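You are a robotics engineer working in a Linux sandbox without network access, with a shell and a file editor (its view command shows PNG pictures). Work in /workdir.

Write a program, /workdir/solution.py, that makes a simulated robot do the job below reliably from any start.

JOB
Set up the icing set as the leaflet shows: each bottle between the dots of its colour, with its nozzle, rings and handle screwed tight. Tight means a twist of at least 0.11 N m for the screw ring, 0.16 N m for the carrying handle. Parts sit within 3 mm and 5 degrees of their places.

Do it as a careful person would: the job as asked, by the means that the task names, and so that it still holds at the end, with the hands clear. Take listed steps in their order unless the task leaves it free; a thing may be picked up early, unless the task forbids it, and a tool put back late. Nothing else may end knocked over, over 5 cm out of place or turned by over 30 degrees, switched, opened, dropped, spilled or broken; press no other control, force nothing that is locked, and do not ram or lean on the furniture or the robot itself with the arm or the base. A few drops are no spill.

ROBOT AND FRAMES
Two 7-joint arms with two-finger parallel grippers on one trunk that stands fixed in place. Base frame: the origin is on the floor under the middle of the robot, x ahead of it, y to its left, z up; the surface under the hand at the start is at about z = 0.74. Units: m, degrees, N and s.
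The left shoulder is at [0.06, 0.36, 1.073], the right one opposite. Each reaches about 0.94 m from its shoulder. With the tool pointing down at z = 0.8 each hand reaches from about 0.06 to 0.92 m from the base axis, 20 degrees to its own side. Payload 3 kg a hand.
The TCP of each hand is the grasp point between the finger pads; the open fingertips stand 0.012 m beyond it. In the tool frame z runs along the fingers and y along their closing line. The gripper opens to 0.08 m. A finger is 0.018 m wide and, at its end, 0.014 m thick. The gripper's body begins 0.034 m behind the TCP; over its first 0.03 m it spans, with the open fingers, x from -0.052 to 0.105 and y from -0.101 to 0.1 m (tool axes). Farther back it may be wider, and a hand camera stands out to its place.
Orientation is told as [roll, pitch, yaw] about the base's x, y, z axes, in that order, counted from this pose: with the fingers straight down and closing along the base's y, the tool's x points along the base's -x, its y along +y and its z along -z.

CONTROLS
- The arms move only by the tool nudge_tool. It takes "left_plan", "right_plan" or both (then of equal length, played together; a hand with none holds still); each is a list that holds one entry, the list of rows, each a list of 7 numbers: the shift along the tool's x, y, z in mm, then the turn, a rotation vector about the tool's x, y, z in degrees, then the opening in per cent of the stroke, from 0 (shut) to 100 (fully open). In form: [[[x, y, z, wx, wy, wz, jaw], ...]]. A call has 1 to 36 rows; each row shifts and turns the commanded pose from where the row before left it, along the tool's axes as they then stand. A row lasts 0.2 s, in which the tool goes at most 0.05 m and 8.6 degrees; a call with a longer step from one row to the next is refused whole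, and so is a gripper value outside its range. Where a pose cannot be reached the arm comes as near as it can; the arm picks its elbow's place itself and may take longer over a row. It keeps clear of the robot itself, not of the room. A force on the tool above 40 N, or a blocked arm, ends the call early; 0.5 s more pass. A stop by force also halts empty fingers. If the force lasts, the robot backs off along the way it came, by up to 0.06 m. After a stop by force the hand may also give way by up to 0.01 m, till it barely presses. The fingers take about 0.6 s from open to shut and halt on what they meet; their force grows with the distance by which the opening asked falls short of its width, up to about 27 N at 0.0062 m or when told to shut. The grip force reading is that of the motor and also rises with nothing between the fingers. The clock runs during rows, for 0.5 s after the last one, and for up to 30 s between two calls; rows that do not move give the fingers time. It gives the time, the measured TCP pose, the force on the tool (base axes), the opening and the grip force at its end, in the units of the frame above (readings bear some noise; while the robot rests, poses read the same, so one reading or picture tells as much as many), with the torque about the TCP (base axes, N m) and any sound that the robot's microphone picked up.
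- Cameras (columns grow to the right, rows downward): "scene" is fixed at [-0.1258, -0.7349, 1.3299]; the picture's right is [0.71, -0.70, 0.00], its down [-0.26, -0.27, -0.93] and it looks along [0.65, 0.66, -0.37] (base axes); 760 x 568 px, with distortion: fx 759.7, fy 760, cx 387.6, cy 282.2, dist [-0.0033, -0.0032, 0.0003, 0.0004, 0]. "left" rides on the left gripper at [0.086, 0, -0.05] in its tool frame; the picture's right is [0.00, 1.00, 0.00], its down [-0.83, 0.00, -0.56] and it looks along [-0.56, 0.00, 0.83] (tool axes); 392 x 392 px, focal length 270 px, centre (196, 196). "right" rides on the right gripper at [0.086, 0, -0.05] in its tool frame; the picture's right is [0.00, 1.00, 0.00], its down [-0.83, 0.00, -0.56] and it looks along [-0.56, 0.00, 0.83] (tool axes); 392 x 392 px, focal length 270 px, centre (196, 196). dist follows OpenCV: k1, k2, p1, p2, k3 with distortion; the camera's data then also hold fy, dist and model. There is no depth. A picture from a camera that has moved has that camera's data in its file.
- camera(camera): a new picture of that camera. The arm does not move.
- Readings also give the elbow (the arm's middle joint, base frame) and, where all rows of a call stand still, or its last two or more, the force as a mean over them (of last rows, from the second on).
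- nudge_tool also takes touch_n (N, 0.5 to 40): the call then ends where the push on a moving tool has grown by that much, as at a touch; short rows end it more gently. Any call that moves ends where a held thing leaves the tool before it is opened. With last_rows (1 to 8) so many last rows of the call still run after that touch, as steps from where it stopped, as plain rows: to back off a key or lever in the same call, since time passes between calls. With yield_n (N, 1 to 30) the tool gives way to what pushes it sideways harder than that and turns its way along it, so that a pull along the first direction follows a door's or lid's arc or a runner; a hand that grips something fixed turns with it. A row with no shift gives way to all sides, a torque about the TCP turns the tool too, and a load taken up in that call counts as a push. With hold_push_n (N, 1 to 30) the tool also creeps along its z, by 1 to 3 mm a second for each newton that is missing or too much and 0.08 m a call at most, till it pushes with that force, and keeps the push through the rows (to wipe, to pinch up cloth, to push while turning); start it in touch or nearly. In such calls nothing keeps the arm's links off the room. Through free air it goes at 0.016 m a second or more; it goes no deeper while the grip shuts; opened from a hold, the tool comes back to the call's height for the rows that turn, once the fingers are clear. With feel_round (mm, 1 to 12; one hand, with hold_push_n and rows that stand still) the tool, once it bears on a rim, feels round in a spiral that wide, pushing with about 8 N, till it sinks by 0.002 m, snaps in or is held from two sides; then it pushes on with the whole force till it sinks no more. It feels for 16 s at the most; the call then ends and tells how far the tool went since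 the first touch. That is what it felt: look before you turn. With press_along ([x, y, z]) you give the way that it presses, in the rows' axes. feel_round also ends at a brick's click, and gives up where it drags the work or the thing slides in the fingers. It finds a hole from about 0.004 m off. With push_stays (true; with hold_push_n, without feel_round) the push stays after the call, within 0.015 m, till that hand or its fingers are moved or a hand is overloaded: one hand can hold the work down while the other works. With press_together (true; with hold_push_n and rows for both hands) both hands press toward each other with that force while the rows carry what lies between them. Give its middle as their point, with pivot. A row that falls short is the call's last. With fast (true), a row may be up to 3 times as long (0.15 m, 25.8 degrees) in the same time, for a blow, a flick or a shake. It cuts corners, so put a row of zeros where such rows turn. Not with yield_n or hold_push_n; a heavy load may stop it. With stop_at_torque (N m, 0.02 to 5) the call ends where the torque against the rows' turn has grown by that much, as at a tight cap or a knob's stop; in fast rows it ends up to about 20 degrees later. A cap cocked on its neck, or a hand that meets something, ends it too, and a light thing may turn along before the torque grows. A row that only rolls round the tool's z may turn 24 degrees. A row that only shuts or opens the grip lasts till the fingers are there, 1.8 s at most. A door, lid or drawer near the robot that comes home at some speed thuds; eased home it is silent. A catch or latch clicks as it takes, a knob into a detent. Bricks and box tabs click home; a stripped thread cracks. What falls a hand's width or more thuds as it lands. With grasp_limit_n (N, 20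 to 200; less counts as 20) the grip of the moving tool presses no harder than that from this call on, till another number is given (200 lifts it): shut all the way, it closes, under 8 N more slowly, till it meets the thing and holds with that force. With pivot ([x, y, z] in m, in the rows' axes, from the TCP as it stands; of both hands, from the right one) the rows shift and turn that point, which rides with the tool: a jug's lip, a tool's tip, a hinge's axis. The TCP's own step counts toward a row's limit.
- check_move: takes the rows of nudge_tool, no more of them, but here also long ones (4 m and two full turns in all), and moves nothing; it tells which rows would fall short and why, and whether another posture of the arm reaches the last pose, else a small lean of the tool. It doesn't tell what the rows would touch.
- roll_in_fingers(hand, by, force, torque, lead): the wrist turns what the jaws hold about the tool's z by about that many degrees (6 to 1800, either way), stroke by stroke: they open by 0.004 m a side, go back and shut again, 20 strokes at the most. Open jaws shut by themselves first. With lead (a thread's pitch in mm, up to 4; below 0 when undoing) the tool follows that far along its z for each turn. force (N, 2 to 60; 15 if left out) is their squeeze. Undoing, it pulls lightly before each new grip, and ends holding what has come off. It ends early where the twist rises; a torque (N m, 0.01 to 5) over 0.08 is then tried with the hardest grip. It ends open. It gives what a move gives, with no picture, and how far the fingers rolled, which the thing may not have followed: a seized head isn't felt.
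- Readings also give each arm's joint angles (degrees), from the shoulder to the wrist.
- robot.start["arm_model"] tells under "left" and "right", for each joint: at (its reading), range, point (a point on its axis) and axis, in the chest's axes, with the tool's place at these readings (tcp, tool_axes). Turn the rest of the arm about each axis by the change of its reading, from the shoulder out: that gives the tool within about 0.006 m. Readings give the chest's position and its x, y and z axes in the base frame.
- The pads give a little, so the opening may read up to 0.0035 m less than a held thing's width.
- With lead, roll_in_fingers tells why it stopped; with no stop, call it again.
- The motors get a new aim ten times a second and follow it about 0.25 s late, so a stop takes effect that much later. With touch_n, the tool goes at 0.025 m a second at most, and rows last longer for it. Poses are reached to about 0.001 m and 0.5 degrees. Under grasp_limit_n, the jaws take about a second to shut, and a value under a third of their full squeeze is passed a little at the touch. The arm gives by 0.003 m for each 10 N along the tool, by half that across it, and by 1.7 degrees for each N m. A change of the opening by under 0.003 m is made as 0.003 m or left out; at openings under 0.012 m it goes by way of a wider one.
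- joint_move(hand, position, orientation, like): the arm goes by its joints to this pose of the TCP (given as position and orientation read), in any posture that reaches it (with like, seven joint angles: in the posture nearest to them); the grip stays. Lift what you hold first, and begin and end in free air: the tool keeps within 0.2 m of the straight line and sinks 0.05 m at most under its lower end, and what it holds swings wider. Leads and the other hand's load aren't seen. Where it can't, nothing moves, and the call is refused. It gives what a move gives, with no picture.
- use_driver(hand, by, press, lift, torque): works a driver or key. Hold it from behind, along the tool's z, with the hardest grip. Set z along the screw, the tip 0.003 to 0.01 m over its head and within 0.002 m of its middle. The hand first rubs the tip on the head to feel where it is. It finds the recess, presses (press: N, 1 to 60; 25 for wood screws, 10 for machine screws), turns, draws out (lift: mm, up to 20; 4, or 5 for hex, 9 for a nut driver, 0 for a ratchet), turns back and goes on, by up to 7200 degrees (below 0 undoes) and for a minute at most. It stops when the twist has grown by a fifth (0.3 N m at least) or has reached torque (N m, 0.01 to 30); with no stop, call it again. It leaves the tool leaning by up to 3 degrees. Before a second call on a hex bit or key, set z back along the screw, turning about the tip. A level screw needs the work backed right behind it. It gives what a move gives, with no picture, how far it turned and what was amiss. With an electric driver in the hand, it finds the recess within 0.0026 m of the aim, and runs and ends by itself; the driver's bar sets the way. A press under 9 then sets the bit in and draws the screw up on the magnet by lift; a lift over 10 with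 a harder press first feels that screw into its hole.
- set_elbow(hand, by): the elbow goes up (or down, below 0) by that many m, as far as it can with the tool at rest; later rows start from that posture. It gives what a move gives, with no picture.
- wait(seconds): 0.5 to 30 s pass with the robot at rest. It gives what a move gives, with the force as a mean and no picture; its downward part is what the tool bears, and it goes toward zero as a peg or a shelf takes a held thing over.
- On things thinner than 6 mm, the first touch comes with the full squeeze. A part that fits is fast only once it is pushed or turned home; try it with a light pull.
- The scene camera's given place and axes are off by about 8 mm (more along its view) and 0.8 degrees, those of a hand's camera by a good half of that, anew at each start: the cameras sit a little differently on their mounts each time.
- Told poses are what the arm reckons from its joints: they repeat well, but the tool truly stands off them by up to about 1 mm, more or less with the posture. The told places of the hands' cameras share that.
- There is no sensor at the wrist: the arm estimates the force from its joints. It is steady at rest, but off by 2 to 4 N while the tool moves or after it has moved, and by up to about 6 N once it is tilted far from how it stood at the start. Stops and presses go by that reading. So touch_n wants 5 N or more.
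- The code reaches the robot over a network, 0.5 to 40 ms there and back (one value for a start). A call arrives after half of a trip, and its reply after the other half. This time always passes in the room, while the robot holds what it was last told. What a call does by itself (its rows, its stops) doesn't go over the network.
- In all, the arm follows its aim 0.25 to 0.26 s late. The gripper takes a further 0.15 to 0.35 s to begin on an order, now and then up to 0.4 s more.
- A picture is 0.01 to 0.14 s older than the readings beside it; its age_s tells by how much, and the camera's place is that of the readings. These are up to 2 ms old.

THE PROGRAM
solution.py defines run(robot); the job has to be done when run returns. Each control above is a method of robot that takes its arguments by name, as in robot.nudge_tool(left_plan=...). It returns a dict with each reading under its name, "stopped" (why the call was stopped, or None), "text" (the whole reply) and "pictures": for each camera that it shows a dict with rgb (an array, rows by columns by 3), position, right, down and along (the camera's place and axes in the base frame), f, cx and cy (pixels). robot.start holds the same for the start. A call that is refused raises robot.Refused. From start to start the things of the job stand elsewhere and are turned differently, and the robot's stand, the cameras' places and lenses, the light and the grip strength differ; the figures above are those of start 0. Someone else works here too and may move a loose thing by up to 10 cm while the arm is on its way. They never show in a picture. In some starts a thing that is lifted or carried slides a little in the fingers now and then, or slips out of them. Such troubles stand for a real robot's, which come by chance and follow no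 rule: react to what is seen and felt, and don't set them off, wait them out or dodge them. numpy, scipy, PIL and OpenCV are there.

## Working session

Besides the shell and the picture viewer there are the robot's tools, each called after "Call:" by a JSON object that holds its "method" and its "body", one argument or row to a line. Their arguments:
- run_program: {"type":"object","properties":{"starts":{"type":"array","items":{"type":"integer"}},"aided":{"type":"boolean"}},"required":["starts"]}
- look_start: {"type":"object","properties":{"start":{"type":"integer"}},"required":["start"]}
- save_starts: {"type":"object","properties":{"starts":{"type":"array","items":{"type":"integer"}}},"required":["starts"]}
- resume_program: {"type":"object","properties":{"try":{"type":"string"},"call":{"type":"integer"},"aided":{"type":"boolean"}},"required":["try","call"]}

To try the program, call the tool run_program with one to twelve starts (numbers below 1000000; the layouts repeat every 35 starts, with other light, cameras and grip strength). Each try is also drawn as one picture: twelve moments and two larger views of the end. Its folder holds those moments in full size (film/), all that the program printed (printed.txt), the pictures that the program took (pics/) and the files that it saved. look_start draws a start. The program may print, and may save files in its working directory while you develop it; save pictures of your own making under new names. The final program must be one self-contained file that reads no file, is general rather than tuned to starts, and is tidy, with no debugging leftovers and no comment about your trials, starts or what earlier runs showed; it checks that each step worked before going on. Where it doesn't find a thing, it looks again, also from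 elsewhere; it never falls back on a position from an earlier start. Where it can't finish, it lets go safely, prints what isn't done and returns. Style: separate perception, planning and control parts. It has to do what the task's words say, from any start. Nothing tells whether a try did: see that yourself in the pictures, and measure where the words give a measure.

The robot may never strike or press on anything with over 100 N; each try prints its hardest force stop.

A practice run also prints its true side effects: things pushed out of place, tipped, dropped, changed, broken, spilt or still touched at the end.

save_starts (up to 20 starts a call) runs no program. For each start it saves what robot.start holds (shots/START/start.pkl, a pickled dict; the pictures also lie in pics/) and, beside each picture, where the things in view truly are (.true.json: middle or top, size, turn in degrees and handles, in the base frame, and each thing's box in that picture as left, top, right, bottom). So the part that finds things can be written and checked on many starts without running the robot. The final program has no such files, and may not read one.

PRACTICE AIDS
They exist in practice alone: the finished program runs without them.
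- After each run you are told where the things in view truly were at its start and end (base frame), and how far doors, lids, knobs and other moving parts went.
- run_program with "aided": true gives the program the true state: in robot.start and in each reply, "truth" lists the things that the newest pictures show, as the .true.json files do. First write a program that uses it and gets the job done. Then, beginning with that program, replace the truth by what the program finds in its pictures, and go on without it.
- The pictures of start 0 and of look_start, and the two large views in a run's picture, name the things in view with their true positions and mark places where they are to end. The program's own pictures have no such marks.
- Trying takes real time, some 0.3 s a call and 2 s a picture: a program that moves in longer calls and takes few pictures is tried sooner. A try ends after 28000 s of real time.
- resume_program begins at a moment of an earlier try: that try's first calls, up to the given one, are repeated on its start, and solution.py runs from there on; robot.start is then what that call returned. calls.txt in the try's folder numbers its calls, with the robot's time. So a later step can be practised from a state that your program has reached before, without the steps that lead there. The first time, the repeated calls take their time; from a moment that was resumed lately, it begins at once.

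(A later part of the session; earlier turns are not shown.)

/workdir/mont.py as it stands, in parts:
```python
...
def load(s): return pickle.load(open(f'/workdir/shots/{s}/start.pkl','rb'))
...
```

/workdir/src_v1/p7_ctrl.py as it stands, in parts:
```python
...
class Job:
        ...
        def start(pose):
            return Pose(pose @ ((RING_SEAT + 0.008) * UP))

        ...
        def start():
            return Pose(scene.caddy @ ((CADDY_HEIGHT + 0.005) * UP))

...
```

```bash
cd /workdir && cat dev/tail.py dev/x_drop.py; ./S 19
```

```text
# ======================= development harness =======================
import os as _os
import pickle as _pk, time as _time, traceback as _tb, builtins as _bi
_LOG = []
class _D: truth = []; n = 0; calls = 0; t = 0; known = {}
def _log(*a):
    if not _LOG: _LOG.append(open('log.txt', 'w'))
    _LOG[0].write('%6.1f ' % _D.t + ' '.join(str(x) for x in a) + '\n'); _LOG[0].flush()
def print(*a):
    _log('PRINT', *a); _bi.print('%.0f' % _D.t, *a)
_r = lambda x, k=1: np.round(np.asarray(x, float), k).tolist()
def _true(key, m):
    c = [t for t in _D.truth if key in t['name']]
    return min(c, key=lambda t: np.linalg.norm(m - t['centre'])) if c else None
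def _cmp(kind, colour, pose):
    key = {'ring': 'screw', 'handle': 'handle', 'rack': 'rack'}.get(kind.name, colour)
    m = pose @ vec(0, 0, {'ring': .007, 'rack': .013}.get(kind.name, kind.shape.height / 2)); t = _true(key, m)
    s = 'at %s tilt %.1f' % (_r(m, 4), angle_between(pose.axis, UP))
    if t: s += ' err %s tilt %d' % (_r((m - t['centre']) * 1e3), t['tilt']) + (' yaw %.1f' % wrap(bearing(pose.R[:, 0]) - t['yaw'], 90) if kind.name == 'bottle' else '')
    return s
class _Robot:
    def __init__(s, r): s._r = r; s.start = r.start; s.Refused = r.Refused; _D.truth = r.start.get('truth') or []; _D.t = r.start.get('time', 0)
    def __getattr__(s, name):
        def f(**k):
            _D.calls += 1; r = getattr(s._r, name)(**k); _D.t = r.get('time', _D.t)
            if r.get('truth'): _D.truth = r['truth']
            if name == 'camera':
                _D.last = (r['pictures'][k['camera']], k['camera']); return r
            h = k.get('hand') or ('left' if 'left_plan' in k else 'right'); o = {a: b for a, b in k.items() if 'plan' not in a and a not in ('hand', 'press_along')}
            if name != 'check_move':
                _log('  #%d' % _D.calls, name[:5], h[0], len(k[h + '_plan'][0]) if h + '_plan' in k else '', o or '', r[h + '_position'], _r(r[h + '_orientation'], 0), 'F', r[h + '_wrist_force'], 'op', r[h + '_opening'], 'j' + ','.join('%.0f' % x for x in r[h + '_joint angles']), 'E%s' % _r(r[h + '_elbow'], 2) if name == 'set_elbow' else '',
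                     ('STOP ' + r['stopped'].replace('the force on the tool changed by as much as was asked', 'TOUCH|').split('|')[0][:160]) if r['stopped'] else '', {a: b for a, b in r.items() if not a.startswith(('left', 'right', 'chest', 'stopped')) and a not in ("text", "time", "truth", "pictures", "head pan, tilt")} or '')
            return r
        return f
_look = Arm.look
def _look2(s):
    v = _look(s); _D.n += 1; v.n = _D.n
    _pk.dump(dict(pic=_D.last[0], tool=(s.pose.p, s.pose.R), opening=s.opening, mount=s.mount, side=s.side, truth=_D.truth, load=s.load and (s.load[0].kind.name, s.load[0].colour, s.load[1].p, s.load[1].R)), open('v%03d.pkl' % _D.n, 'wb'))
    _log('  #%d view %d' % (_D.calls, _D.n), s.side); _watch(); return v
Arm.look = _look2
def _watch():
    for t in _D.truth:
        if 'screw' in t['name']: continue
        k = t['name']; o = _D.known.get(k)
        if o and (np.linalg.norm(np.array(o['centre']) - t['centre']) > .004 or abs(o['tilt'] - t['tilt']) > 4): _log('    TRUE', k, t['centre'], 'yaw', t['yaw'], 'tilt', t['tilt'], 'was', o['centre'])
        _D.known[k] = t
_refit = Scene.measure; _D.quiet = 0
def _refit2(s, part, pose, views, *a, **k):
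    f = _refit(s, part, pose, views, *a, **k)
    if not _D.quiet: _log('    refit', part.name, [v.n for v in views], 'sup %.2f seen %.2f' % (f.support, f.seen), 'moved', _r((f.pose.p - pose.p) * 1e3), _cmp(part.kind, part.colour, f.pose))
    return f
Scene.measure = _refit2
_cand = Scene.candidates
def _cand2(s, part, views, near=None):
    _D.quiet += 1; t0 = _time.time(); F = _cand(s, part, views, near); _D.quiet -= 1
    _log('    find', part.name, [v.n for v in views], '%.1fs' % (_time.time() - t0), *['| %.2f %s' % (f.support, _cmp(part.kind, part.colour, f.pose)) for f in F[:2]]); return F
Scene.candidates = _cand2
_fh = fit_held
def fit_held(part, grip, view):
    f = _fh(part, grip, view); g = view.tool.inverse() @ f.pose
    _log('    held', part.name, view.n, 'sup %.2f' % f.support, 'base moved', _r((g.p - grip.p) * 1e3), 'turn', _r(Rotation.from_matrix(g.R @ grip.R.T).as_rotvec(degrees=True)), _cmp(part.kind, part.colour, f.pose)); return f
_fo = fit_outline
def fit_outline(shape, start, *a, **k):
    f = _fo(shape, start, *a, **k)
    if shape is CADDY: _log('    caddy sup %.2f seen %.2f' % (f.support, f.seen), _r((f.pose.p - start.p) * 1e3), _r(f.pose.p, 4), 'turn %.1f' % f.pose.gap(start)[1])
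    return f
_feel = Arm.feel; _fr = Arm.feel_round
def _ins(s, arm, move, locate, *a, **k):
    def loc(v):
        _D.goal = locate(v); return _D.goal
    g = _insert(s, arm, move, loc, *a, **k); _log('    INSERTED', arm.load[0].name, _r((arm.load[0].pose.p - g.p) * 1e3)); return g
_insert = Job.insert; Job.insert = _ins
def _fr2(s, w):
    _log('    TOUCH', s.load[0].name, _r((s.load[0].pose.p - _D.goal.p) * 1e3)); return _fr(s, w)
Arm.feel_round = _fr2
_cal = calibrate
def calibrate(views, caddy):
    r = _cal(views, caddy); _log('    calibrate', r and (_r(r[0][:3] * 1e3), _r(np.degrees(r[0][3:]), 2), _r(r[1].p, 4)))
    if r: _pk.dump(r[0], open('mount_%s.pkl' % _D.last[1], 'wb'))
    return r
_plan = Planner.plan
def _plan2(s, part, goals, *a, **k):
    t0 = _time.time(); m = _plan(s, part, goals, *a, **k)
    _log('    plan', part.name, '%.1fs' % (_time.time() - t0), m and (m.side, 'cost %.2f' % m.cost, _r(m.grasp.key, 4), _r(m.take.p, 3), _r(posture(m.side, m.take), 2), _r(m.place.p, 3), _r(posture(m.side, m.place), 2))); return m
Planner.plan = _plan2
_ph = Planner.plan_handover
def _ph2(s, part, start):
    t0 = _time.time(); m = _ph(s, part, start)
    _log('    handover', part.name, '%.1fs' % (_time.time() - t0), m and (m.side, 'cost %.2f' % m.cost, _r(m.grasp.key, 4), _r(m.goal.p, 3), _r(m.goal.axis, 2), _r(posture(m.side, m.place), 2), _r(posture(m.onward.side, m.onward.take), 2))); return m
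Planner.plan_handover = _ph2
for _n in ('seat_bottle', 'seat_nozzle', 'screw_ring', 'screw_handle', 'survey', 'relay', 'search', 'search_caddy', 'put_aside', 'inspect', 'tighten', 'insert', 'set_down', 'take', 'hand_over', 'resume_thread', 'drag', 'make_room'):
    def _w(f, n):
        def g(s, *a, **k):
            _log('==' if n[:2] in ('se', 'sc', 'su') else '--', n, *[getattr(x, 'name', x) for x in a if isinstance(x, (str, Part))]); return f(s, *a, **k)
        return g
    setattr(Job, _n, _w(getattr(Job, _n), _n))
def _dump(s, why):
    sc = s.scene; _D.dumps = getattr(_D, 'dumps', 0) + 1
    f = lambda p: p and (p.p, p.R)
    _pk.dump(dict(caddy=f(sc.caddy), leaflet=f(sc.leaflet), table=sc.table, parts=[(f(p.pose), p.seated) for p in [sc.rack] + sc.parts]), open('scene%02d.pkl' % _D.dumps, 'wb')); _log('    DUMP', _D.dumps, why)
def _w2(f, n):
    def g(s, *a, **k):
        _dump(s, n); return f(s, *a, **k)
    return g
Job.relay = _w2(Job.relay, 'relay'); Job.search = _w2(Job.search, 'search'); Job.drag = _w2(Job.drag, 'drag'); Job.inspect = _w2(Job.inspect, 'inspect')
_unf = Arm.unfold
def _unf2(s):
    d = wrap(s.wrist - posture(s.side, s.pose)[3])
    if abs(d) > 50: _log('    WRIST off', s.side, '%.0f' % d)
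    return _unf(s)
Arm.unfold = _unf2
_run = run
def run(robot):
    t0 = _time.time()
    try: _run(_Robot(robot))
    except Exception: _log(_tb.format_exc()); _bi.print(_tb.format_exc()[-700:])
    _bi.print('sim %.0f real %.0f calls %d views %d' % (_D.t, _time.time() - t0, _D.calls, _D.n))


# ---- practice build: lets parts fall on purpose and skips the screwing ----
_rng = np.random.default_rng()
_D.dropped = Counter(); _D.armed = None
_take0 = Job.take
def _take(s, part, move):
    arm = _take0(s, part, move)
    if arm and _D.dropped[part] == 0:
        _D.dropped[part] += 1
        if _rng.random() < DROP.get(part.kind.name, 0): _D.armed = _rng.uniform(0.04, 0.26)
    return arm
Job.take = _take
DROP = dict(bottle=.5, nozzle=.8, ring=.8, handle=.9)
_run0 = Arm.run
def _runx(s, legs):
    if _D.armed is None or not s.load: return _run0(s, legs)
    d, _D.armed = _D.armed, None
    poses = [p for leg in legs for p in leg.rows(0.028, 6.5)]
    cum = np.cumsum([a.gap(b)[0] for a, b in zip([s.aim] + poses, poses)]); k = min(int((cum < d).sum()), len(poses) - 1)
    poses = poses[:k + 3]; steps = [a.inverse() @ b for a, b in zip([s.aim] + poses, poses)]
    rows = [[float(x) for x in [*(1000 * q.p), *Rotation.from_matrix(q.R).as_rotvec(degrees=True)]] + [0.0 if i < k else float(100 * (s.opening + 0.012) / STROKE)] for i, q in enumerate(steps)]
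    part = s.load[0]; s.note(s.robot.nudge_tool(**{f"{s.side}_plan": [rows]})); s.aim = s.pose
    _log('DROP', part.name, 'after %.3f' % d, 'at', _r(poses[k].p, 3)); s.jaw = s.opening
    s.nudge([[0] * 6] * 6)
    raise Setback(f"dropped {part.name}")
Arm.run = _runx
def _tighten(s, arm, part, seat):
    arm.withdraw(); part.seated = True; s.tight.add(part)
Job.tighten = _tighten
def _perform(s):
    sc = s.scene; out = []
    steps = ([(sc.bottles[c].name, partial(s.seat_bottle, c), lambda c=c: sc.bottles[c].seated, lambda: True) for c in COLOURS]
             + [(sc.nozzles[c].name, partial(s.seat_nozzle, c), lambda c=c: sc.nozzles[c].seated, lambda c=c: sc.bottles[c].seated) for c in COLOURS]
             + [('ring ' + c, partial(s.screw_ring, c), lambda c=c: s.ring_on.get(c) in s.tight, lambda c=c: sc.bottles[c].seated and sc.nozzles[c].seated) for c in COLOURS]
             + [('handle', s.screw_handle, lambda: sc.handle in s.tight, lambda: True)])
    for name, act, done, can in steps:
        t0 = _D.t
        for k in range(5):
            any(s.attempt(s.prepare) for _ in range(2))
            if done() or not can() or k == 4 or _D.t - t0 > 500: break
            s.attempt(act)
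        _log('STEP', name, 'ok' if done() else 'FAILED' if can() else 'skipped', 'tries', k, '%.0fs' % (_D.t - t0))
        if not done(): out.append(name)
    s.attempt(s.finish); return out
Job.perform = _perform
def print(*a):
    _log('PRINT', *a)
    if not a[0].startswith('Setback'): _bi.print('%.0f' % _D.t, *a)
## 019_start28

65.3 DROP pink bottle 0.141 f.35/92(56,e18) f.30/96(56,e17) f.35/91(56,e16) f.52/84(56,e4) f.32/83(56,e5) f.51/61(56,e6) f.32/146(56,e21) f.42/89(56,e17) !244.1 the pink bottle was not found. f.33/90(56,e17) f.51/84(56,e5) f.34/80(56,e5) f.34/92(56,e16) f.43/88(56,e17) !367.7 the pink bottle was not found. f.34/90(56,e17) elbow f.52/84(56,e4) f.33/92(56,e18) f.30/93(56,e19) f.43/89(56,e17) !454.2 the pink bottle was not found. elbow f.34/90(56,e17) f.52/85(56,e4) elbow f.33/109(56,e13) f.30/89(56,e18) f.43/89(56,e17) !562.8 the pink bottle was not found. pink bottle FAILED t4 563s 
581.9 DROP green bottle 0.245 f.84/91(90,e1) f.72/89(90,e1) relay green bottle ok t2 138s !716.5 the force on the tool passed its limit at 40 put_aside elbow f.74/0(0,e1) f.76/0(0,e1) !803.6 the force on the tool passed its limit at 47 put_aside !831.5 the force on the tool passed its limit at 53 put_aside !859.6 the force on the tool passed its limit at 50 put_aside chocolate bottle FAILED t4 172s gold nozzle skipped t0 0s 
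887.3 DROP blue nozzle 0.225 f.71/106(105,e1) f.65/105(105,e1) drag f.78/106(105,e1) f.68/105(105,e1) drag f.84/107(105,e2) f.68/106(105,e2) drag f.80/106(105,e1) f.71/106(105,e1) relay hand_over !1208.5 the arm was blocked put_aside elbow f.69/109(105,e1) f.72/105(105,e1) relay hand_over elbow blue nozzle ok t3 476s silver nozzle skipped t0 0s ring pink skipped t0 0s elbow 
1368.9 DROP ring 0.118 f.86/0(0,e1) f.89/0(0,e1) ring green ok t2 75s ring chocolate skipped t0 0s 
1435.8 DROP handle 0.059 f.63/10(10,e1) f.70/10(10,e1) handle ok t2 84s
## 019_start29

60.7 DROP pink bottle 0.131 f.90/90(90,e1) relay f.86/90(90,e1) f.84/89(90,e0) relay WRIST elbow pink bottle ok t2 177s 
191.6 DROP green bottle 0.240 f.81/5(5,e1) f.87/5(5,e1) elbow green bottle ok t2 86s !279.2 the held thing left the tool f.82/0(0,e1) f.77/0(0,e1) chocolate bottle ok t2 55s elbow 
337.9 DROP gold nozzle 0.075 f.68/105(105,e1) f.73/106(105,e1) drag f.71/107(105,e1) f.73/104(105,e1) relay hand_over elbow !502.3 the fingers did not close on the gold nozzle elbow f.88/0(0,e0) f.92/0(0,e1) elbow gold nozzle ok t3 232s elbow 
568.4 DROP blue nozzle 0.171 f.83/106(105,e1) f.79/105(105,e1) relay 
642.1 DROP handle 0.113 f.88/0(0,e1) f.86/0(0,e1) relay hand_over blue nozzle ok t3 242s elbow 
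876.7 DROP ring 0.131 f.88/0(0,e2) elbow f.80/0(0,e1) ring green ok t2 93s 
962.9 DROP ring 0.181 f.91/0(0,e1) f.90/0(0,e1) ring chocolate ok t2 84s
## 019_start30

116.7 DROP chocolate bottle 0.088 f.87/0(0,e1) f.84/0(0,e1) chocolate bottle ok t2 57s 
176.8 DROP gold nozzle 0.072 f.72/108(105,e1) elbow f.77/106(105,e0) !201.3 no way was found to take the gold nozzle. f.70/106(105,e1) f.78/105(105,e1) !246.2 no way was found to take the gold nozzle. f.69/105(105,e1) f.77/106(105,e0) !287.0 no way was found to take the gold nozzle. f.70/106(105,e1) f.77/105(105,e0) gold nozzle FAILED t4 175s relay 
374.6 DROP handle 0.227 f.84/0(0,e1) f.83/0(0,e1) elbow 
437.5 DROP silver nozzle 0.212 f.80/0(0,e1) f.73/0(0,e1) elbow silver nozzle ok t3 160s ring pink skipped t0 0s elbow 
569.8 DROP ring 0.066 elbow f.88/0(0,e1) f.92/0(0,e1) ring chocolate ok t2 66s elbow
## 019_start31
elbow 
90.7 DROP green bottle 0.219 f.87/0(0,e1) f.85/0(0,e1) green bottle ok t2 62s 
182.3 DROP gold nozzle 0.214 f.78/108(105,e2) f.76/106(105,e1) drag f.71/103(105,e1) f.80/106(105,e1) relay f.80/106(105,e0) f.68/105(105,e1) relay hand_over gold nozzle ok t2 215s 
395.1 DROP blue nozzle 0.077 f.92/0(0,e0) f.89/0(0,e1) blue nozzle ok t2 58s 
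453.1 DROP silver nozzle 0.075 f.46/104(106,e11) f.38/106(106,e8) f.61/0(106,e325) f.47/0(106,e325) f.68/106(106,e0) relay 
588.4 DROP handle 0.169 f.85/0(0,e1) f.87/0(0,e1) relay hand_over elbow silver nozzle ok t3 262s 
711.2 DROP ring 0.182 f.79/87(90,e2) f.85/91(90,e2) elbow drag f.84/180(180,e2) f.71/180(180,e2) relay hand_over elbow ring pink ok t2 198s relay elbow !938.8 the fingers did not close on the ring. f.88/0(0,e1) f.83/0(0,e1) elbow !977.6 the held thing left the tool f.74/91(90,e1) f.75/91(90,e1) ring green ok t3 138s relay f.83/180(180,e3) f.77/180(180,e2) relay hand_over !1119.8 the right arm fell short. put_aside WRIST elbow !1122.7 it found no way there; nothing moved. put_aside WRIST elbow !1124.4 it found no way there; nothing moved. WRIST elbow !1125.3 it found no way there; nothing moved. put_aside WRIST elbow !1127.0 it found no way there; nothing moved. put_aside WRIST elbow !1128.8 it found no way there; nothing moved. WRIST elbow !1129.7 it found no way there; nothing moved. put_aside WRIST elbow !1131.4 it found no way there; nothing moved. put_aside WRIST elbow !1133.2 it found no way there; nothing moved. WRIST elbow !1134.0 it found no way there; nothing moved. put_aside WRIST elbow !1135.8 it found no way there; nothing moved. put_aside WRIST elbow !1137.5 it found no way there; nothing moved. ring chocolate FAILED t4 104s put_aside WRIST elbow !1139.2 it found no way there; nothing moved. put_aside WRIST elbow !1141.0 it found no way there; nothing moved. WRIST elbow !1141.9 it found no way there; nothing moved. put_aside WRIST elbow !1143.7 it found no way there; nothing moved. put_aside WRIST elbow !1145.4 it found no way there; nothing moved. WRIST elbow !1146.4 it found no way there; nothing moved. put_aside WRIST elbow !1148.1 it found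 no way there; nothing moved. put_aside WRIST elbow !1149.8 it found no way there; nothing moved. WRIST elbow !1150.8 it found no way there; nothing moved. put_aside WRIST elbow !1152.5 it found no way there; nothing moved. put_aside WRIST elbow !1154.2 it found no way there; nothing moved. WRIST elbow !1155.2 it found no way there; nothing moved. put_aside WRIST elbow !1156.9 it found no way there; nothing moved. put_aside WRIST elbow !1158.6 it found no way there; nothing moved. handle FAILED t4 21s put_aside WRIST elbow !1160.3 it found no way there; nothing moved.
## 019_start32

68.4 DROP pink bottle 0.066 f.93/90(90,e1) f.92/90(90,e1) relay elbow f.82/90(90,e1) f.80/89(90,e1) relay !185.5 the caddy was not where it had been. put_aside elbow pink bottle ok t3 252s 
270.1 DROP green bottle 0.095 f.86/0(0,e1) f.83/0(0,e2) green bottle ok t2 68s 
360.5 DROP gold nozzle 0.065 f.52/104(105,e1) f.72/106(105,e1) relay elbow hand_over elbow gold nozzle ok t2 133s 
514.6 DROP silver nozzle 0.239 f.57/108(105,e3) f.72/104(105,e1) relay elbow hand_over elbow !602.8 the held thing left the tool f.61/105(105,e1) f.60/104(105,e1) relay elbow hand_over elbow silver nozzle ok t3 229s 
738.6 DROP ring 0.235 f.72/90(90,e1) f.76/92(90,e1) !786.4 no way was found to take the ring. f.37/88(90,e7) f.64/88(90,e1) f.75/91(90,e1) !843.8 no way was found to take the ring. f.35/86(0,e177) f.35/0(90,e73) f.44/82(90,e36) f.47/0(90,e71) f.69/91(90,e1) f.71/92(90,e1) !968.0 no way was found to take the ring. f.39/88(90,e6) f.35/0(90,e73) f.41/91(0,e9) f.48/0(90,e71) f.61/88(90,e3) f.72/92(90,e1) ring pink FAILED t4 368s 
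1121.5 DROP ring 0.219 f.89/0(0,e1) f.84/0(0,e1) ring green ok t2 91s 
1203.0 DROP ring 0.245 f.90/0(0,e1) f.95/0(0,e1) relay elbow ring chocolate ok t2 130s 
1329.7 DROP handle 0.082 f.69/15(15,e1) f.67/15(15,e1) relay elbow !1421.7 the left arm fell short. put_aside !1452.5 the left arm fell short. put_aside !1483.4 the left arm fell short. put_aside handle FAILED t4 185s
## 019_start34

108.8 DROP chocolate bottle 0.139 f.80/0(0,e1) f.83/0(0,e1) chocolate bottle ok t2 58s 
165.0 DROP gold nozzle 0.079 f.59/57(69,e2) f.65/61(69,e2) relay f.77/105(105,e1) f.84/105(105,e1) relay elbow hand_over elbow gold nozzle ok t2 182s 
369.1 DROP silver nozzle 0.162 f.82/0(0,e2) f.85/0(0,e2) silver nozzle ok t2 62s 
430.5 DROP ring 0.119 f.94/0(0,e1) f.91/0(0,e1) ring pink ok t2 64s elbow 
501.6 DROP ring 0.218 f.92/0(0,e1) f.78/0(0,e1) drag f.73/90(90,e2) f.70/91(90,e2) relay f.73/90(90,e1) f.67/91(90,e1) relay f.79/89(90,e2) f.67/91(90,e1) relay f.75/90(90,e1) f.75/91(90,e1) relay f.76/90(90,e2) f.78/92(90,e2) relay elbow f.83/180(180,e2) f.77/176(180,e3) relay hand_over elbow ring green ok t2 516s 
1010.2 DROP ring 0.081 f.90/0(0,e0) f.90/0(0,e1) elbow ring chocolate ok t2 58s
```

```bash
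cd /workdir && ./J 19 31 1095 1126 200; echo; ./J 19 28 1190 1225 200
```

```text
1097.0 #485 nudge l 12 [0.3403,0.4702,1.08] [-0,-0,0] op 0.08 j21,-58,-36,156,-30,78,7 
1101.8 #486 nudge r 21 [0.4438,0.161,0.8546] [-0,0,98] op 0.0498 j32,36,24,105,-20,44,-32 
1103.2 #488 nudge r 3 [0.4441,0.1605,0.7943] [-1,0,95] op 0.0468 j35,42,20,104,-23,38,-27 
1106.6 #489 nudge r 14 {touch_n: 12} [0.4452,0.1602,0.7539] [-1,0,95] op 0.0468 j36,47,18,102,-25,35,-26 
1108.3 #490 nudge r 1 [0.4448,0.1604,0.7537] [-1,0,95] op 0.0326 j36,47,18,102,-25,35,-26 
1109.4 #491 nudge r 3 [0.4446,0.1604,0.7837] [-1,0,95] op 0.0326 j35,43,20,103,-24,37,-27 
1109.4 -- hand_over
1117.9 #492 nudge r 36 [0.5127,-0.0722,0.9728] [102,42,-12] op 0.0326 j-60,99,62,135,-90,-24,106 
1118.8 #493 nudge r 4 [0.5142,-0.0814,0.976] [109,47,-6] op 0.0326 j-57,95,60,132,-95,-33,119 
1119.8 #494 nudge r 2 [0.5144,-0.081,0.976] [109,47,-6] op 0.0326 j-56,95,60,132,-95,-33,118 
1119.8 PRINT Setback: the right arm fell short.
1120.5 #495 nudge r 1 [0.5144,-0.081,0.976] [109,47,-6] op 0.0326 j-56,95,60,132,-95,-33,118 
1120.5 -- put_aside
1120.5 == set_down
1120.5 WRIST off right 145
1121.5 #496 set_e r {by: 0.15} [0.5144,-0.081,0.976] [109,47,-6] op 0.0326 j-56,95,60,132,-95,-33,118 E[0.29,-0.58,1] 
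1122.7 #497 nudge r 3 [0.5143,-0.0806,1.0008] [109,47,-6] op 0.0326 j-58,94,63,135,-91,-31,116 
1122.7 PRINT Setback: it found no way there; nothing moved.
1123.4 #499 nudge r 1 [0.5143,-0.0806,1.0005] [109,47,-6] op 0.0326 j-58,94,63,135,-91,-31,116 
1123.4 -- put_aside
1123.4 == set_down
1123.4 WRIST off right 141
1124.4 #500 set_e r {by: 0.15} [0.5143,-0.0805,1.0005] [109,47,-6] op 0.0326 j-57,93,62,135,-90,-32,116 E[0.29,-0.58,1.02] 
1124.4 PRINT Setback: it found no way there; nothing moved.
1124.4 == screw_ring chocolate
1124.4 -- inspect ring
1124.4 WRIST off right 141
1125.3 #502 set_e r {by: 0.15} [0.5143,-0.0806,1.0005] [109,47,-6] op 0.0326 j-57,93,62,135,-90,-32,116 E[0.29,-0.58,1.02] 
1125.3 PRINT Setback: it found no way there; nothing moved.

1190.2 #444 nudge l 22 [0.5841,-0.1425,0.844] [0,30,-149] op 0.0498 j18,56,43,83,-74,68,-62 {stops so far: 4,the hardest at 53 N}
1191.6 #446 nudge l 3 [0.6091,-0.1272,0.7936] [0,32,-148] op 0.0369 j20,62,40,79,-79,66,-61 {stops so far: 4,the hardest at 53 N}
1195.2 #447 nudge l 15 {touch_n: 12} [0.6285,-0.1151,0.756] [0,32,-148] op 0.0369 j20,66,37,75,-80,63,-61 {stops so far: 4,the hardest at 53 N}
1196.1 #448 nudge l 1 [0.6285,-0.1152,0.7562] [0,32,-148] op 0.0224 j20,66,37,75,-80,63,-61 {stops so far: 4,the hardest at 53 N}
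1197.2 #449 nudge l 3 [0.6292,-0.1152,0.7865] [0,32,-148] op 0.0224 j18,64,40,77,-80,65,-62 {stops so far: 4,the hardest at 53 N}
1197.2 -- hand_over
1205.5 #450 nudge l 36 [0.5596,0.0217,0.9078] [-52,24,7] op 0.0224 j-46,67,72,125,-13,25,38 {stops so far: 4,the hardest at 53 N}
1208.5 #451 nudge l 18 [0.5427,0.0393,0.9173] [-47,67,26] op 0.0224 j-53,76,74,126,7,33,58 STOP stopped in row 9 (left hand): the arm was blocked; the commanded pose is now the measured one {the left 
1208.5 PRINT Setback: stopped in row 9 (left hand): the arm was blocked; the commanded pose is now the measured one.
1209.2 #452 nudge l 1 [0.5428,0.0395,0.9174] [-47,67,26] op 0.0224 j-53,76,74,126,7,33,58 {stops so far: 5,the hardest at 53 N}
1209.2 -- put_aside
1209.2 == set_down
1211.2 #453 set_e l {by: 0.15} [0.5425,0.0392,0.9182] [-47,67,26] op 0.0224 j-32,40,52,121,59,53,25 E[0.3,0.43,1.28] {stops so far: 5,the hardest at 53 N}
1219.3 #454 nudge l 36 [0.6239,-0.1049,0.8607] [10,25,-133] op 0.0224 j36,44,9,88,-45,46,-62 {stops so far: 5,the hardest at 53 N}
1221.2 #455 nudge l 7 [0.6294,-0.1146,0.7958] [0,32,-148] op 0.0224 j40,54,6,80,-51,50,-69 {stops so far: 5,the hardest at 53 N}
1221.2 TRUE blue leaf nozzle [0.645,-0.105,0.788] yaw -67.0 tilt 105 was [0.645,-0.106,0.749]
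1221.2 held blue nozzle 148 sup 0.63 base moved [-1,-0.5,1] turn [-0.1,-0.9,0.3] at [0.6449,-0.1045,0.7894] tilt 104.4 err [-0.1,0.5,1.4] tilt 105
1222.1 #457 nudge l 1 [0.6293,-0.1145,0.793] [0,33,-148] op 0.0224 j40,54,6,80,-51,50,-69 {stops so far: 5,the hardest at 53 N}
```

```bash
cd /workdir && ./J 19 32 1315 1430 200
```

```text
1316.8 #552 nudge l 15 [0.3406,0.4688,1.0811] [0,0,-0] op 0.0474 j-3,-49,-16,158,-13,71,-9 
1320.5 #553 nudge r 15 [0.7674,-0.1812,0.9859] [-0,0,61] op 0.0496 j-12,44,38,76,-27,70,-34 
1321.8 #555 nudge r 3 [0.767,-0.182,0.9242] [-0,0,61] op 0.0496 j-12,47,36,79,-29,63,-33 
1325.2 #556 nudge r 14 {touch_n: 12} [0.7666,-0.1814,0.8833] [0,0,61] op 0.0496 j-11,50,34,80,-30,60,-32 
1326.3 #557 nudge r 1 [0.7667,-0.1814,0.8835] [0,0,61] op 0.0307 j-11,50,34,80,-30,60,-32 
1327.4 #558 nudge r 3 [0.7671,-0.1815,0.9126] [0,0,61] op 0.0307 j-12,48,37,79,-30,62,-32 
1327.4 -- insert
1329.7 #559 nudge r 6 [0.7672,-0.1816,1.0338] [-0,-0,61] op 0.0425 j-12,41,39,72,-25,75,-35 
1329.7 DROP handle after 0.082 at [0.767,-0.182,0.999]
1331.4 #560 nudge r 6 [0.7671,-0.1817,1.0335] [-0,-0,61] op 0.0425 j-12,41,39,72,-25,75,-35 
1331.4 PRINT Setback: dropped handle.
1333.1 #561 nudge r 1 [0.7671,-0.1817,1.0335] [-0,-0,61] op 0.0 j-12,41,39,72,-25,75,-35 
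1334.4 #562 nudge r 1 [0.7671,-0.1817,1.0335] [-0,-0,61] op 0.0496 j-12,41,39,72,-25,75,-35 
1335.8 #563 nudge r 4 [0.7666,-0.1813,1.1332] [-0,-0,61] op 0.0496 j-7,41,38,57,-24,89,-38 
1335.8 == search handle
1339.1 #564 nudge r 14 [0.7124,-0.1556,0.9664] [-0,6,-26] op 0.0797 j-6,35,29,87,-13,66,50 
1339.1 TRUE carrying handle [0.783,-0.189,0.826] yaw -68.0 tilt 15 was [0.767,-0.182,0.824]
1342.5 #566 nudge r 13 [0.735,-0.2347,0.9656] [-0,6,59] op 0.0797 j-18,39,38,86,-29,69,-32 
1342.5 find handle [151,152] 13.4s | 0.69 at [0.7832,-0.1897,0.8262] tilt 14.9 err [0.2,-0.7,0.2] tilt 15 | 0.68 at [0.7832,-0.1897,0.8262] tilt 14.9 err [0.2,-0.7,0.2] tilt 15
1342.5 -- inspect handle
1355.3 #568 nudge r 3 [0.7516,-0.2312,0.9762] [-0,-1,53] op 0.0797 j-20,39,39,86,-26,64,-29 
1358.7 #570 nudge r 14 [0.7414,-0.1587,0.9756] [0,-1,-37] op 0.0797 j-2,36,24,85,-17,62,62 
1358.7 find handle [153,154] 19.3s | 0.67 at [0.7831,-0.1897,0.826] tilt 14.8 err [0.1,-0.7,0] tilt 15 | 0.64 at [0.7831,-0.1898,0.8261] tilt 14.8 err [0.1,-0.8,0.1] tilt 15
1358.7 == screw_handle
1358.7 plan handle 0.1s None
1358.7 plan handle 1.5s (right,cost 1.10,[0.131,-10,0.05,0],[0.798,-0.196,0.885],[0.68,8.84,64.46,-3.26],[0.42,-0.02,0.871],[0.42,16.16,36.32,-121.79])
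1358.7 -- relay handle
1358.7 -- take handle
1376.1 #572 nudge r 8 [0.804,-0.2088,0.9835] [8,3,10] op 0.0496 j-8,52,32,59,-17,77,7 
1377.5 #574 nudge r 3 [0.8014,-0.2005,0.9243] [8,3,11] op 0.0496 j-8,54,30,63,-17,70,7 
1380.8 #575 nudge r 14 {touch_n: 12} [0.7986,-0.1951,0.8839] [8,3,11] op 0.0496 j-7,56,30,65,-18,66,7 
1382.5 #576 nudge r 1 [0.7979,-0.195,0.8839] [8,2,11] op 0.0307 j-7,56,29,66,-18,66,7 
1383.6 #577 nudge r 3 [0.7984,-0.1959,0.914] [8,2,12] op 0.0307 j-8,54,32,65,-18,69,8 
1383.6 == set_down
1389.9 #578 nudge r 28 [0.4201,-0.0197,0.9102] [-0,-10,150] op 0.0307 j-37,32,77,134,-32,46,-87 
1389.9 TRUE carrying handle [0.421,-0.02,0.85] yaw 71.0 tilt 0 was [0.783,-0.189,0.826]
1389.9 TRUE nozzle rack [0.467,-0.118,0.753] yaw 24.0 tilt 0 was [0.728,-0.109,0.753]
1389.9 held handle 156 sup 0.83 base moved [0.9,-0.1,0.1] turn [-0.1,0,0.1] at [0.4209,-0.0198,0.8498] tilt 0.1 err [-0.1,0.2,-0.2] tilt 0
1390.8 #580 nudge r 1 [0.4191,-0.0193,0.9055] [-0,-10,150] op 0.0307 j-36,33,76,134,-32,45,-87 
1394.2 #581 nudge r 15 {touch_n: 6} [0.4191,-0.0193,0.8704] [-0,-10,150] op 0.0307 j-30,35,68,134,-36,42,-85 STOP stopped in row 14 (right hand): TOUCH 
1395.3 #582 nudge r 1 [0.4191,-0.0193,0.8704] [-0,-10,150] op 0.0496 j-30,35,68,134,-36,42,-85 
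1396.7 #583 nudge r 4 [0.4339,-0.0282,0.9688] [-0,-10,150] op 0.0496 j-47,30,88,132,-26,54,-91 
1396.7 plan handle 0.4s (left,cost 0.04,[0.131,0,0.05,0],[0.42,-0.02,0.871],[0.44,-0,32.45,43.3],[0.617,0.096,0.911],[0.53,0,44.93,44.61])
1396.7 -- take handle
1398.1 #584 set_e r {by: 0.15} [0.4338,-0.0284,0.9691] [-0,-10,150] op 0.0496 j-44,12,83,133,-3,49,-108 E[0.17,-0.35,1.38] 
1403.1 #585 nudge r 22 [0.3408,-0.4711,1.0802] [0,-0,0] op 0.0496 j-143,70,135,154,-42,88,19 
1406.9 #586 nudge l 15 [0.4182,-0.021,0.9708] [-0,0,-90] op 0.0502 j40,3,6,130,-1,47,-43 
1406.9 TRUE carrying handle [0.419,-0.019,0.81] yaw 71.0 tilt 0 was [0.421,-0.02,0.85]
1408.1 #588 nudge l 3 [0.418,-0.0194,0.9098] [-0,0,-90] op 0.0502 j40,10,6,133,-2,38,-42 
1411.4 #589 nudge l 14 {touch_n: 12} [0.4183,-0.0194,0.8688] [-0,0,-90] op 0.0502 j40,15,6,133,-3,32,-41 
1413.1 #590 nudge l 1 [0.4182,-0.0194,0.8689] [-0,0,-90] op 0.0307 j40,15,6,133,-3,32,-41 
1414.2 #591 nudge l 3 [0.4176,-0.0193,0.8993] [-0,0,-90] op 0.0307 j40,11,7,133,-2,37,-41 
1414.2 -- insert
1419.8 #592 nudge l 23 [0.6186,0.0943,0.9361] [0,0,-70] op 0.0307 j30,21,-4,111,2,48,-46 
1420.7 #593 nudge l 2 [0.6187,0.0942,0.9361] [0,0,-70] op 0.0307 j30,21,-4,111,2,48,-46 
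1421.7 #594 nudge l 2 [0.6185,0.0947,0.9361] [0,-0,-70] op 0.0307 j30,21,-4,111,2,48,-46 
1421.7 PRINT Setback: the left arm fell short.
1422.4 #595 nudge l 1 [0.6184,0.0946,0.936] [0,-0,-70] op 0.0307 j30,21,-4,111,2,48,-46 
1422.4 -- put_aside
1422.4 == set_down
1428.1 #596 nudge l 23 [0.4166,-0.0183,0.8999] [-0,0,-90] op 0.0307 j39,11,8,133,-3,37,-42 
1429.1 #597 nudge l 2 [0.4168,-0.0185,0.9004] [-0,0,-90] op 0.0307 j39,11,8,133,-3,37,-42 
1430.0 #598 nudge l 2 [0.4201,-0.0195,0.9102] [0,0,-90] op 0.0307 j39,10,8,132,-2,38,-42 
1430.0 TRUE carrying handle [0.421,-0.019,0.851] yaw 67.0 tilt 0 was [0.419,-0.019,0.81]
1430.0 held handle 158 sup 0.85 base moved [-0,-0.1,-0.7] turn [0.3,0.4,-0.1] at [0.4204,-0.02,0.8506] tilt 0.5 err [-0.6,-1,-0.4] tilt 0
```

```bash
cd /workdir && ./L 19 32 1411 1490 220 | grep -v "view\|refit" | head -50; grep -n "" runs/019_start32/calls.txt | sed -n '592,596p' | cut -c1-600
```

```text
1411.4 #589 nudge l 14 {touch_n: 12} [0.4183,-0.0194,0.8688] [-0.0,0.0,-90.0] F [-1.5,0.1,-0.4] op 0.0502 
1413.1 #590 nudge l 1 [0.4182,-0.0194,0.8689] [-0.0,0.0,-90.0] F [-1.6,0.0,-0.3] op 0.0307 
1414.2 #591 nudge l 3 [0.4176,-0.0193,0.8993] [-0.0,0.0,-90.0] F [-1.0,-1.5,-1.6] op 0.0307 
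1414.2 -- insert
1419.8 #592 nudge l 23 [0.6186,0.0943,0.9361] [0.0,0.0,-70.0] F [-0.7,-0.2,9.6] op 0.0307 
1420.7 #593 nudge l 2 [0.6187,0.0942,0.9361] [0.0,0.0,-70.0] F [-0.7,-0.4,9.6] op 0.0307 
1421.7 #594 nudge l 2 [0.6185,0.0947,0.9361] [0.0,-0.0,-70.0] F [-0.3,-1.0,16.6] op 0.0307 
1421.7 PRINT Setback: the left arm fell short.
1422.4 #595 nudge l 1 [0.6184,0.0946,0.936] [0.0,-0.0,-70.0] F [-0.5,-1.1,16.4] op 0.0307 
1422.4 -- put_aside
1422.4 == set_down
1428.1 #596 nudge l 23 [0.4166,-0.0183,0.8999] [-0.0,0.0,-90.0] F [-0.8,-0.7,-1.0] op 0.0307 
1429.1 #597 nudge l 2 [0.4168,-0.0185,0.9004] [-0.0,0.0,-90.0] F [-1.2,-0.4,-1.6] op 0.0307 
1430.0 #598 nudge l 2 [0.4201,-0.0195,0.9102] [0.0,0.0,-90.0] F [-0.8,-0.2,-2.1] op 0.0307 
1430.0 TRUE carrying handle [0.421,-0.019,0.851] yaw 67.0 tilt 0 was [0.419,-0.019,0.81]
1430.0 held handle 158 sup 0.85 base moved [-0.0,-0.1,-0.7] turn [0.3,0.4,-0.1] at [0.4204,-0.02,0.8506] tilt 0.5 err [-0.6,-1.0,-0.4] tilt 0
1430.9 #600 nudge l 1 [0.4191,-0.0189,0.9045] [0.0,-0.0,-90.0] F [-1.3,-1.1,-2.2] op 0.0307 
1434.3 #601 nudge l 15 {touch_n: 6} [0.4195,-0.0193,0.8692] [0.0,-0.0,-90.0] F [-0.3,-0.7,0.3] op 0.0307 STOP stopped in row 14 (left hand): TOUCH 
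1435.4 #602 nudge l 1 [0.4195,-0.0193,0.8691] [0.0,-0.0,-90.0] F [-0.2,-0.8,-0.2] op 0.0496 
1436.8 #603 nudge l 4 [0.4197,-0.0187,0.9691] [0.0,-0.0,-90.0] F [0.2,0.0,-1.3] op 0.0496 
1436.8 == screw_handle
1436.8 plan handle 0.2s (left,cost 0.04,[0.131,0.0,0.05,0.0],[0.42,-0.02,0.871],[0.44,0.0,32.45,44.39],[0.617,0.096,0.911],[0.53,0.0,44.93,44.61])
1436.8 -- take handle
1437.7 #604 nudge l 1 [0.4199,-0.0204,0.9706] [0.0,0.0,-91.0] F [-0.7,-0.1,0.2] op 0.0496 
1437.7 TRUE carrying handle [0.42,-0.02,0.81] yaw 67.0 tilt 0 was [0.421,-0.019,0.851]
1438.9 #606 nudge l 3 [0.4191,-0.0211,0.9098] [0.0,0.0,-91.0] F [-0.8,0.0,-1.1] op 0.0496 
1442.2 #607 nudge l 14 {touch_n: 12} [0.4193,-0.0201,0.8692] [0.0,0.0,-91.0] F [-1.0,0.3,-0.8] op 0.0496 
1443.9 #608 nudge l 1 [0.4193,-0.02,0.8692] [-0.0,-0.0,-91.0] F [-1.0,-0.1,-0.3] op 0.0307 
1445.0 #609 nudge l 3 [0.4193,-0.0199,0.8991] [-0.0,-0.0,-91.0] F [-0.6,-0.2,-1.1] op 0.0307 
1445.0 -- insert
1450.6 #610 nudge l 23 [0.6184,0.0955,0.9362] [0.0,-1.0,-70.0] F [-0.4,0.3,7.3] op 0.0307 
1451.5 #611 nudge l 2 [0.6186,0.0953,0.9362] [0.0,-1.0,-70.0] F [-0.5,-0.9,6.7] op 0.0307 
1452.5 #612 nudge l 2 [0.6178,0.0952,0.9361] [0.0,-1.0,-70.0] F [-0.2,-1.5,14.6] op 0.0307 
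1452.5 PRINT Setback: the left arm fell short.
1453.2 #613 nudge l 1 [0.6178,0.0952,0.9361] [0.0,-1.0,-70.0] F [-0.3,-1.5,14.6] op 0.0307 
1453.2 -- put_aside
1453.2 == set_down
1459.0 #614 nudge l 23 [0.4173,-0.018,0.9006] [-0.0,0.0,-90.0] F [-0.9,0.2,-1.2] op 0.0304 
1459.9 #615 nudge l 2 [0.4174,-0.0182,0.901] [-0.0,0.0,-90.0] F [-0.8,0.1,-1.2] op 0.0304 
1460.9 #616 nudge l 2 [0.4206,-0.019,0.9107] [-0.0,-0.0,-90.0] F [-0.6,-1.1,-1.4] op 0.0304 
1460.9 TRUE carrying handle [0.421,-0.019,0.849] yaw 66.0 tilt 0 was [0.42,-0.02,0.81]
1460.9 held handle 160 sup 0.81 base moved [0.1,-0.4,1.6] turn [0.4,0.6,0.1] at [0.4207,-0.0199,0.8487] tilt 0.9 err [-0.3,-0.9,-0.3] tilt 0
1461.8 #618 nudge l 1 [0.4199,-0.018,0.9073] [0.0,-1.0,-90.0] F [-0.8,-1.2,-2.4] op 0.0304 
1465.2 #619 nudge l 15 {touch_n: 6} [0.4204,-0.0186,0.8713] [0.0,-1.0,-90.0] F [-1.1,0.0,-0.9] op 0.0304 STOP stopped in row 14 (left hand): TOUCH 
1466.3 #620 nudge l 1 [0.4204,-0.0186,0.8712] [0.0,-1.0,-90.0] F [-1.1,0.0,-1.0] op 0.0505 
1467.7 #621 nudge l 4 [0.4199,-0.0169,0.9714] [0.0,-1.0,-90.0] F [-0.4,-0.4,-1.4] op 0.0505 
1467.7 == screw_handle
1467.7 plan handle 0.2s (left,cost 0.04,[0.131,0.0,0.05,0.0],[0.42,-0.02,0.871],[0.44,0.0,32.45,43.35],[0.617,0.096,0.911],[0.53,0.0,44.93,44.61])
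1467.7 -- take handle
1468.6 #622 nudge l 1 [0.4199,-0.0199,0.9712] [0.0,-0.0,-90.0] F [-0.2,-0.6,-0.9] op 0.0505 
592:592 1419.8 s nudge_tool
593:593 1420.7 s nudge_tool
594:594 1421.7 s nudge_tool
595:595 1422.4 s nudge_tool
596:596 1428.1 s nudge_tool
```

```bash
cd /workdir && cat dev/lib.py | head -60; grep -n "handover" runs/019_start31/log.txt | tail -2 | cut -c1-250; grep -n "handover" runs/019_start28/log.txt | cut -c1-250; grep -n "PEG\|HANDLE\|RACK =" src/p2_shapes.py
```

```text
import sys,glob; sys.path.insert(0,'/workdir')
from mont import *
for f in sorted(glob.glob('/workdir/src/p*.py')): exec(compile(open(f).read(),f,'exec'))
R0=np.diag([-1.,1,-1])
S11=[35,38,43,47,49,55,60,61,62,69]
def toolof(S,h): return Pose(S[h+'_position'],Rotation.from_euler('xyz',S[h+'_orientation'],degrees=True).as_matrix()@R0)
def handof(p):
    S=p['state']; return min(('left','right'),key=lambda h:np.linalg.norm(np.array(S[h+'_position'])-p['position']))
def mkview(p,cal):
    h=handof(p); S=p['state']; v=View(p,toolof(S,h),S[h+'_opening'],cal[:6] if h=='left' else cal[6:12]); v.truth=p.get('truth'); v.hand=h; return v
def draw(v,items,f=3,crop=None,gamma=.7):
    im=cv2.resize((255*(v.rgb/255)**gamma).astype(np.uint8),None,fx=f,fy=f,interpolation=cv2.INTER_CUBIC); U=[]
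    for k,(sh,pose) in enumerate(items):
        X,N=sh.outline(pose,v); uv=(v.project(pose@X)+.5)*f-.5; U.append(uv)
        for u in uv:
            if 0<=u[0]<392*f-1 and 0<=u[1]<392*f-1: im[int(round(u[1])),int(round(u[0]))]=(255,0,0); im[int(round(u[1])),min(int(round(u[0]))+1,392*f-1)]=(255,255,0)
    if crop:
        c=(np.vstack(U).min(0)+np.vstack(U).max(0))/2; im=cv2.getRectSubPix(im,(crop,crop),(float(round(c[0]))+.5,float(round(c[1]))+.5))
    return np.ascontiguousarray(im[::-1,::-1])
def true_poses(truth):
    out=[]
    for t in truth:
        n=t['name']; c=np.array(t['centre'])
        sh=BOTTLE if 'bottle' in n else RING if 'ring' in n else HANDLE if 'handle' in n else NOZZLE if 'nozzle' in n and 'rack' not in n else None
        if sh is None or t['tilt']>5: continue
        out.append((n,sh,Pose(vec(c[0],c[1],t['foot_top_z'][0]),turn(UP,t['yaw']))))
    return out
def V(run,start,n):
    d=P(run,start,'v%03d'%n); m=d['mount']
    if not np.any(m):
        f='/workdir/runs/%03d_start%d/mount_%s.pkl'%(run,start,d['side'])
        if os.path.exists(f): m=pickle.load(open(f,'rb'))
    v=View(d['pic'],Pose(*d['tool']),d['opening'],m); v.truth=d['truth']; v.n=n; v.side=d['side']; v.load=d['load']; return v
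def sheet(run,start,ns,f=1.0,c=4,out='a'):
    save(out,grid([lab(flip(P(run,start,'v%03d'%n)['pic']['rgb'],f),n) for n in ns],c))
def tr(v,key): return [t for t in v.truth if key in t['name']]
728: 799.9     handover ring 15.3s ('right', 'cost 0.89', [-0.0011, 164.0, 0.047, 0.0], [0.44, 0.1, 0.88], [0.0, 1.0, 0.0], [0.46, 110.49, 65.53, 55.29], [0.38, -95.96, 88.83, 48.91])
944:1084.4     handover ring 9.8s ('right', 'cost 0.05', [0.0005, 180.0, 0.047, 0.0], [0.52, -0.1, 0.98], [0.32, 0.88, 0.34], [0.38, 122.78, 102.25, -16.6], [0.53, -82.19, 69.38, 73.08])
656: 923.4     handover blue nozzle 3.1s None
667: 923.4     handover blue nozzle 1.4s None
703: 986.7     handover blue nozzle 1.9s None
714: 986.7     handover blue nozzle 1.4s None
752:1053.8     handover blue nozzle 2.0s None
763:1053.8     handover blue nozzle 3.2s None
800:1120.5     handover blue nozzle 8.2s ('right', 'cost 3.84', [0.003, -113.0, 0.037, 0.004], [0.52, -0.1, 0.93], [0.26, 0.72, 0.64], [0.54, 65.26, 100.09, -105.61], [0.53, -66.95, 53.92, 153.15])
804:1120.5     handover blue nozzle 6.1s ('left', 'cost 1.32', [0.003, 136.0, 0.037, 0.004], [0.52, 0.1, 0.93], [0.26, -0.72, 0.64], [0.51, -83.1, 105.99, -69.12], [0.53, 66.95, 53.92, -153.15])
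805:1120.5     handover blue nozzle 5.6s ('left', 'cost 1.32', [0.003, 136.0, 0.037, 0.004], [0.52, 0.1, 0.93], [0.26, -0.72, 0.64], [0.51, -83.1, 105.99, -69.12], [0.53, 66.95, 53.92, -153.15])
806:1120.5     handover blue nozzle 6.7s ('right', 'cost 3.84', [0.003, -113.0, 0.037, 0.004], [0.52, -0.1, 0.93], [0.26, 0.72, 0.64], [0.54, 65.26, 100.09, -105.61], [0.53, -66.95, 53.92, 153.15])
828:1174.7     handover blue nozzle 6.8s ('left', 'cost 1.32', [0.003, 136.0, 0.037, 0.004], [0.52, 0.1, 0.93], [0.26, -0.72, 0.64], [0.51, -83.1, 105.99, -69.12], [0.53, 66.95, 53.92, -153.15])
880:1251.5     handover blue nozzle 5.5s ('left', 'cost 1.42', [0.003, 136.0, 0.037, 0.004], [0.52, 0.1, 0.93], [0.26, -0.72, 0.64], [0.51, -83.1, 105.99, -69.12], [0.53, 66.95, 53.92, -153.15])
104:HANDLE = Shape([revolved((0, 12), (3, 12), (20, 7), (21, 5)), revolved((21, 5), (112, 5)),
106:RACK = Shape([box((-0.110, 0.110), (-0.028, 0.028), (0, RACK_HEIGHT))], ["wood"], step=0.005)
107:PEG = Shape([revolved((0, 3.5), (12, 3.5))], ["wood"])
```

```bash
cd /workdir && python3 -c "
import pickle,glob
f=sorted(glob.glob('shots/*/start.pkl'))[0]
s=pickle.load(open(f,'rb'))
import pprint
pprint.pprint(s['arm_model'],width=200,compact=True)
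"; cat dev/t_as.py | head -30; cat dev/ed.py
```

```text
{'left': {'at': [-0.67, -7.5, 0.05, 125.96, 0.0, 61.53, -0.63],
          'axis': [[0.0, 0.0, -1.0], [-0.0117, 0.9999, 0.0], [0.1305, 0.0015, -0.9914], [-0.0109, 0.9999, 0.0001], [-0.8791, -0.0096, 0.4766], [-0.0109, 0.9999, 0.0001], [0.0, -0.0001, 1.0]],
          'point': [[0.06, 0.36, 0.0], [0.06, 0.36, 0.0], [0.0188, 0.3595, 0.3133], [0.1005, 0.3604, 0.3241], [0.4774, 0.3645, 0.2136], [0.4774, 0.3645, 0.2136], [0.5654, 0.3655, 0.1066]],
          'range': [[-164.0, 164.0], [-99.0, 99.0], [-164.0, 164.0], [6.0, 174.0], [-164.0, 164.0], [-33.0, 179.0], [-209.0, 119.0]],
          'slides': [False, False, False, False, False, False, False],
          'tcp': [0.5654, 0.3655, 0.0066],
          'tool_axes': [[-1.0, 0.0001, 0.0], [0.0001, 1.0, 0.0001], [0.0, 0.0001, -1.0]]},
 'right': {'at': [15.22, 8.29, 5.26, 112.42, -0.86, 59.35, 20.88],
           'axis': [[0.0, 0.0, 1.0], [-0.2625, 0.9649, 0.0], [0.1391, 0.0378, 0.9896], [-0.349, 0.937, 0.0132], [0.8036, 0.3065, -0.5102], [-0.3562, 0.9344, 0.0003], [-0.0005, 0.0001, -1.0]],
           'point': [[0.06, -0.36, 0.0], [0.06, -0.36, 0.0], [0.1039, -0.348, 0.3127], [0.1804, -0.3194, 0.3009], [0.5288, -0.1879, 0.1759], [0.5288, -0.1879, 0.1759], [0.6109, -0.1565, 0.0689]],
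           'range': [[-164.0, 164.0], [-99.0, 99.0], [-164.0, 164.0], [6.0, 174.0], [-164.0, 164.0], [-33.0, 179.0], [-209.0, 119.0]],
           'slides': [False, False, False, False, False, False, False],
           'tcp': [0.6109, -0.1565, -0.0311],
           'tool_axes': [[-1.0, 0.0003, 0.0005], [0.0003, 1.0, 0.0001], [-0.0005, 0.0001, -1.0]]}}
from lib import *
import time
def scene_dump(run,start,n):
    d=P(run,start,'scene%02d'%n); S=Scene(); f=lambda p:p and Pose(*p)
    S.caddy,S.leaflet,S.table=f(d['caddy']),f(d['leaflet']),d['table']
    for p,(q,s) in zip([S.rack]+S.parts,d['parts']): p.pose,p.seated=f(q),s
    return S
def sub(f,a,b,n=1):
    f='/workdir/'+f; s=open(f).read(); assert s.count(a)>=1,(f,a); assert n==0 or s.count(a)==n,(f,a,s.count(a)); open(f,'w').write(s.replace(a,b))
def between(f,a,b,new):
    f='/workdir/'+f; s=open(f).read(); assert s.count(a)==1,(f,a,s.count(a)); i=s.index(a); j=s.index(b,i+1); open(f,'w').write(s[:i]+new+s[j:])
```

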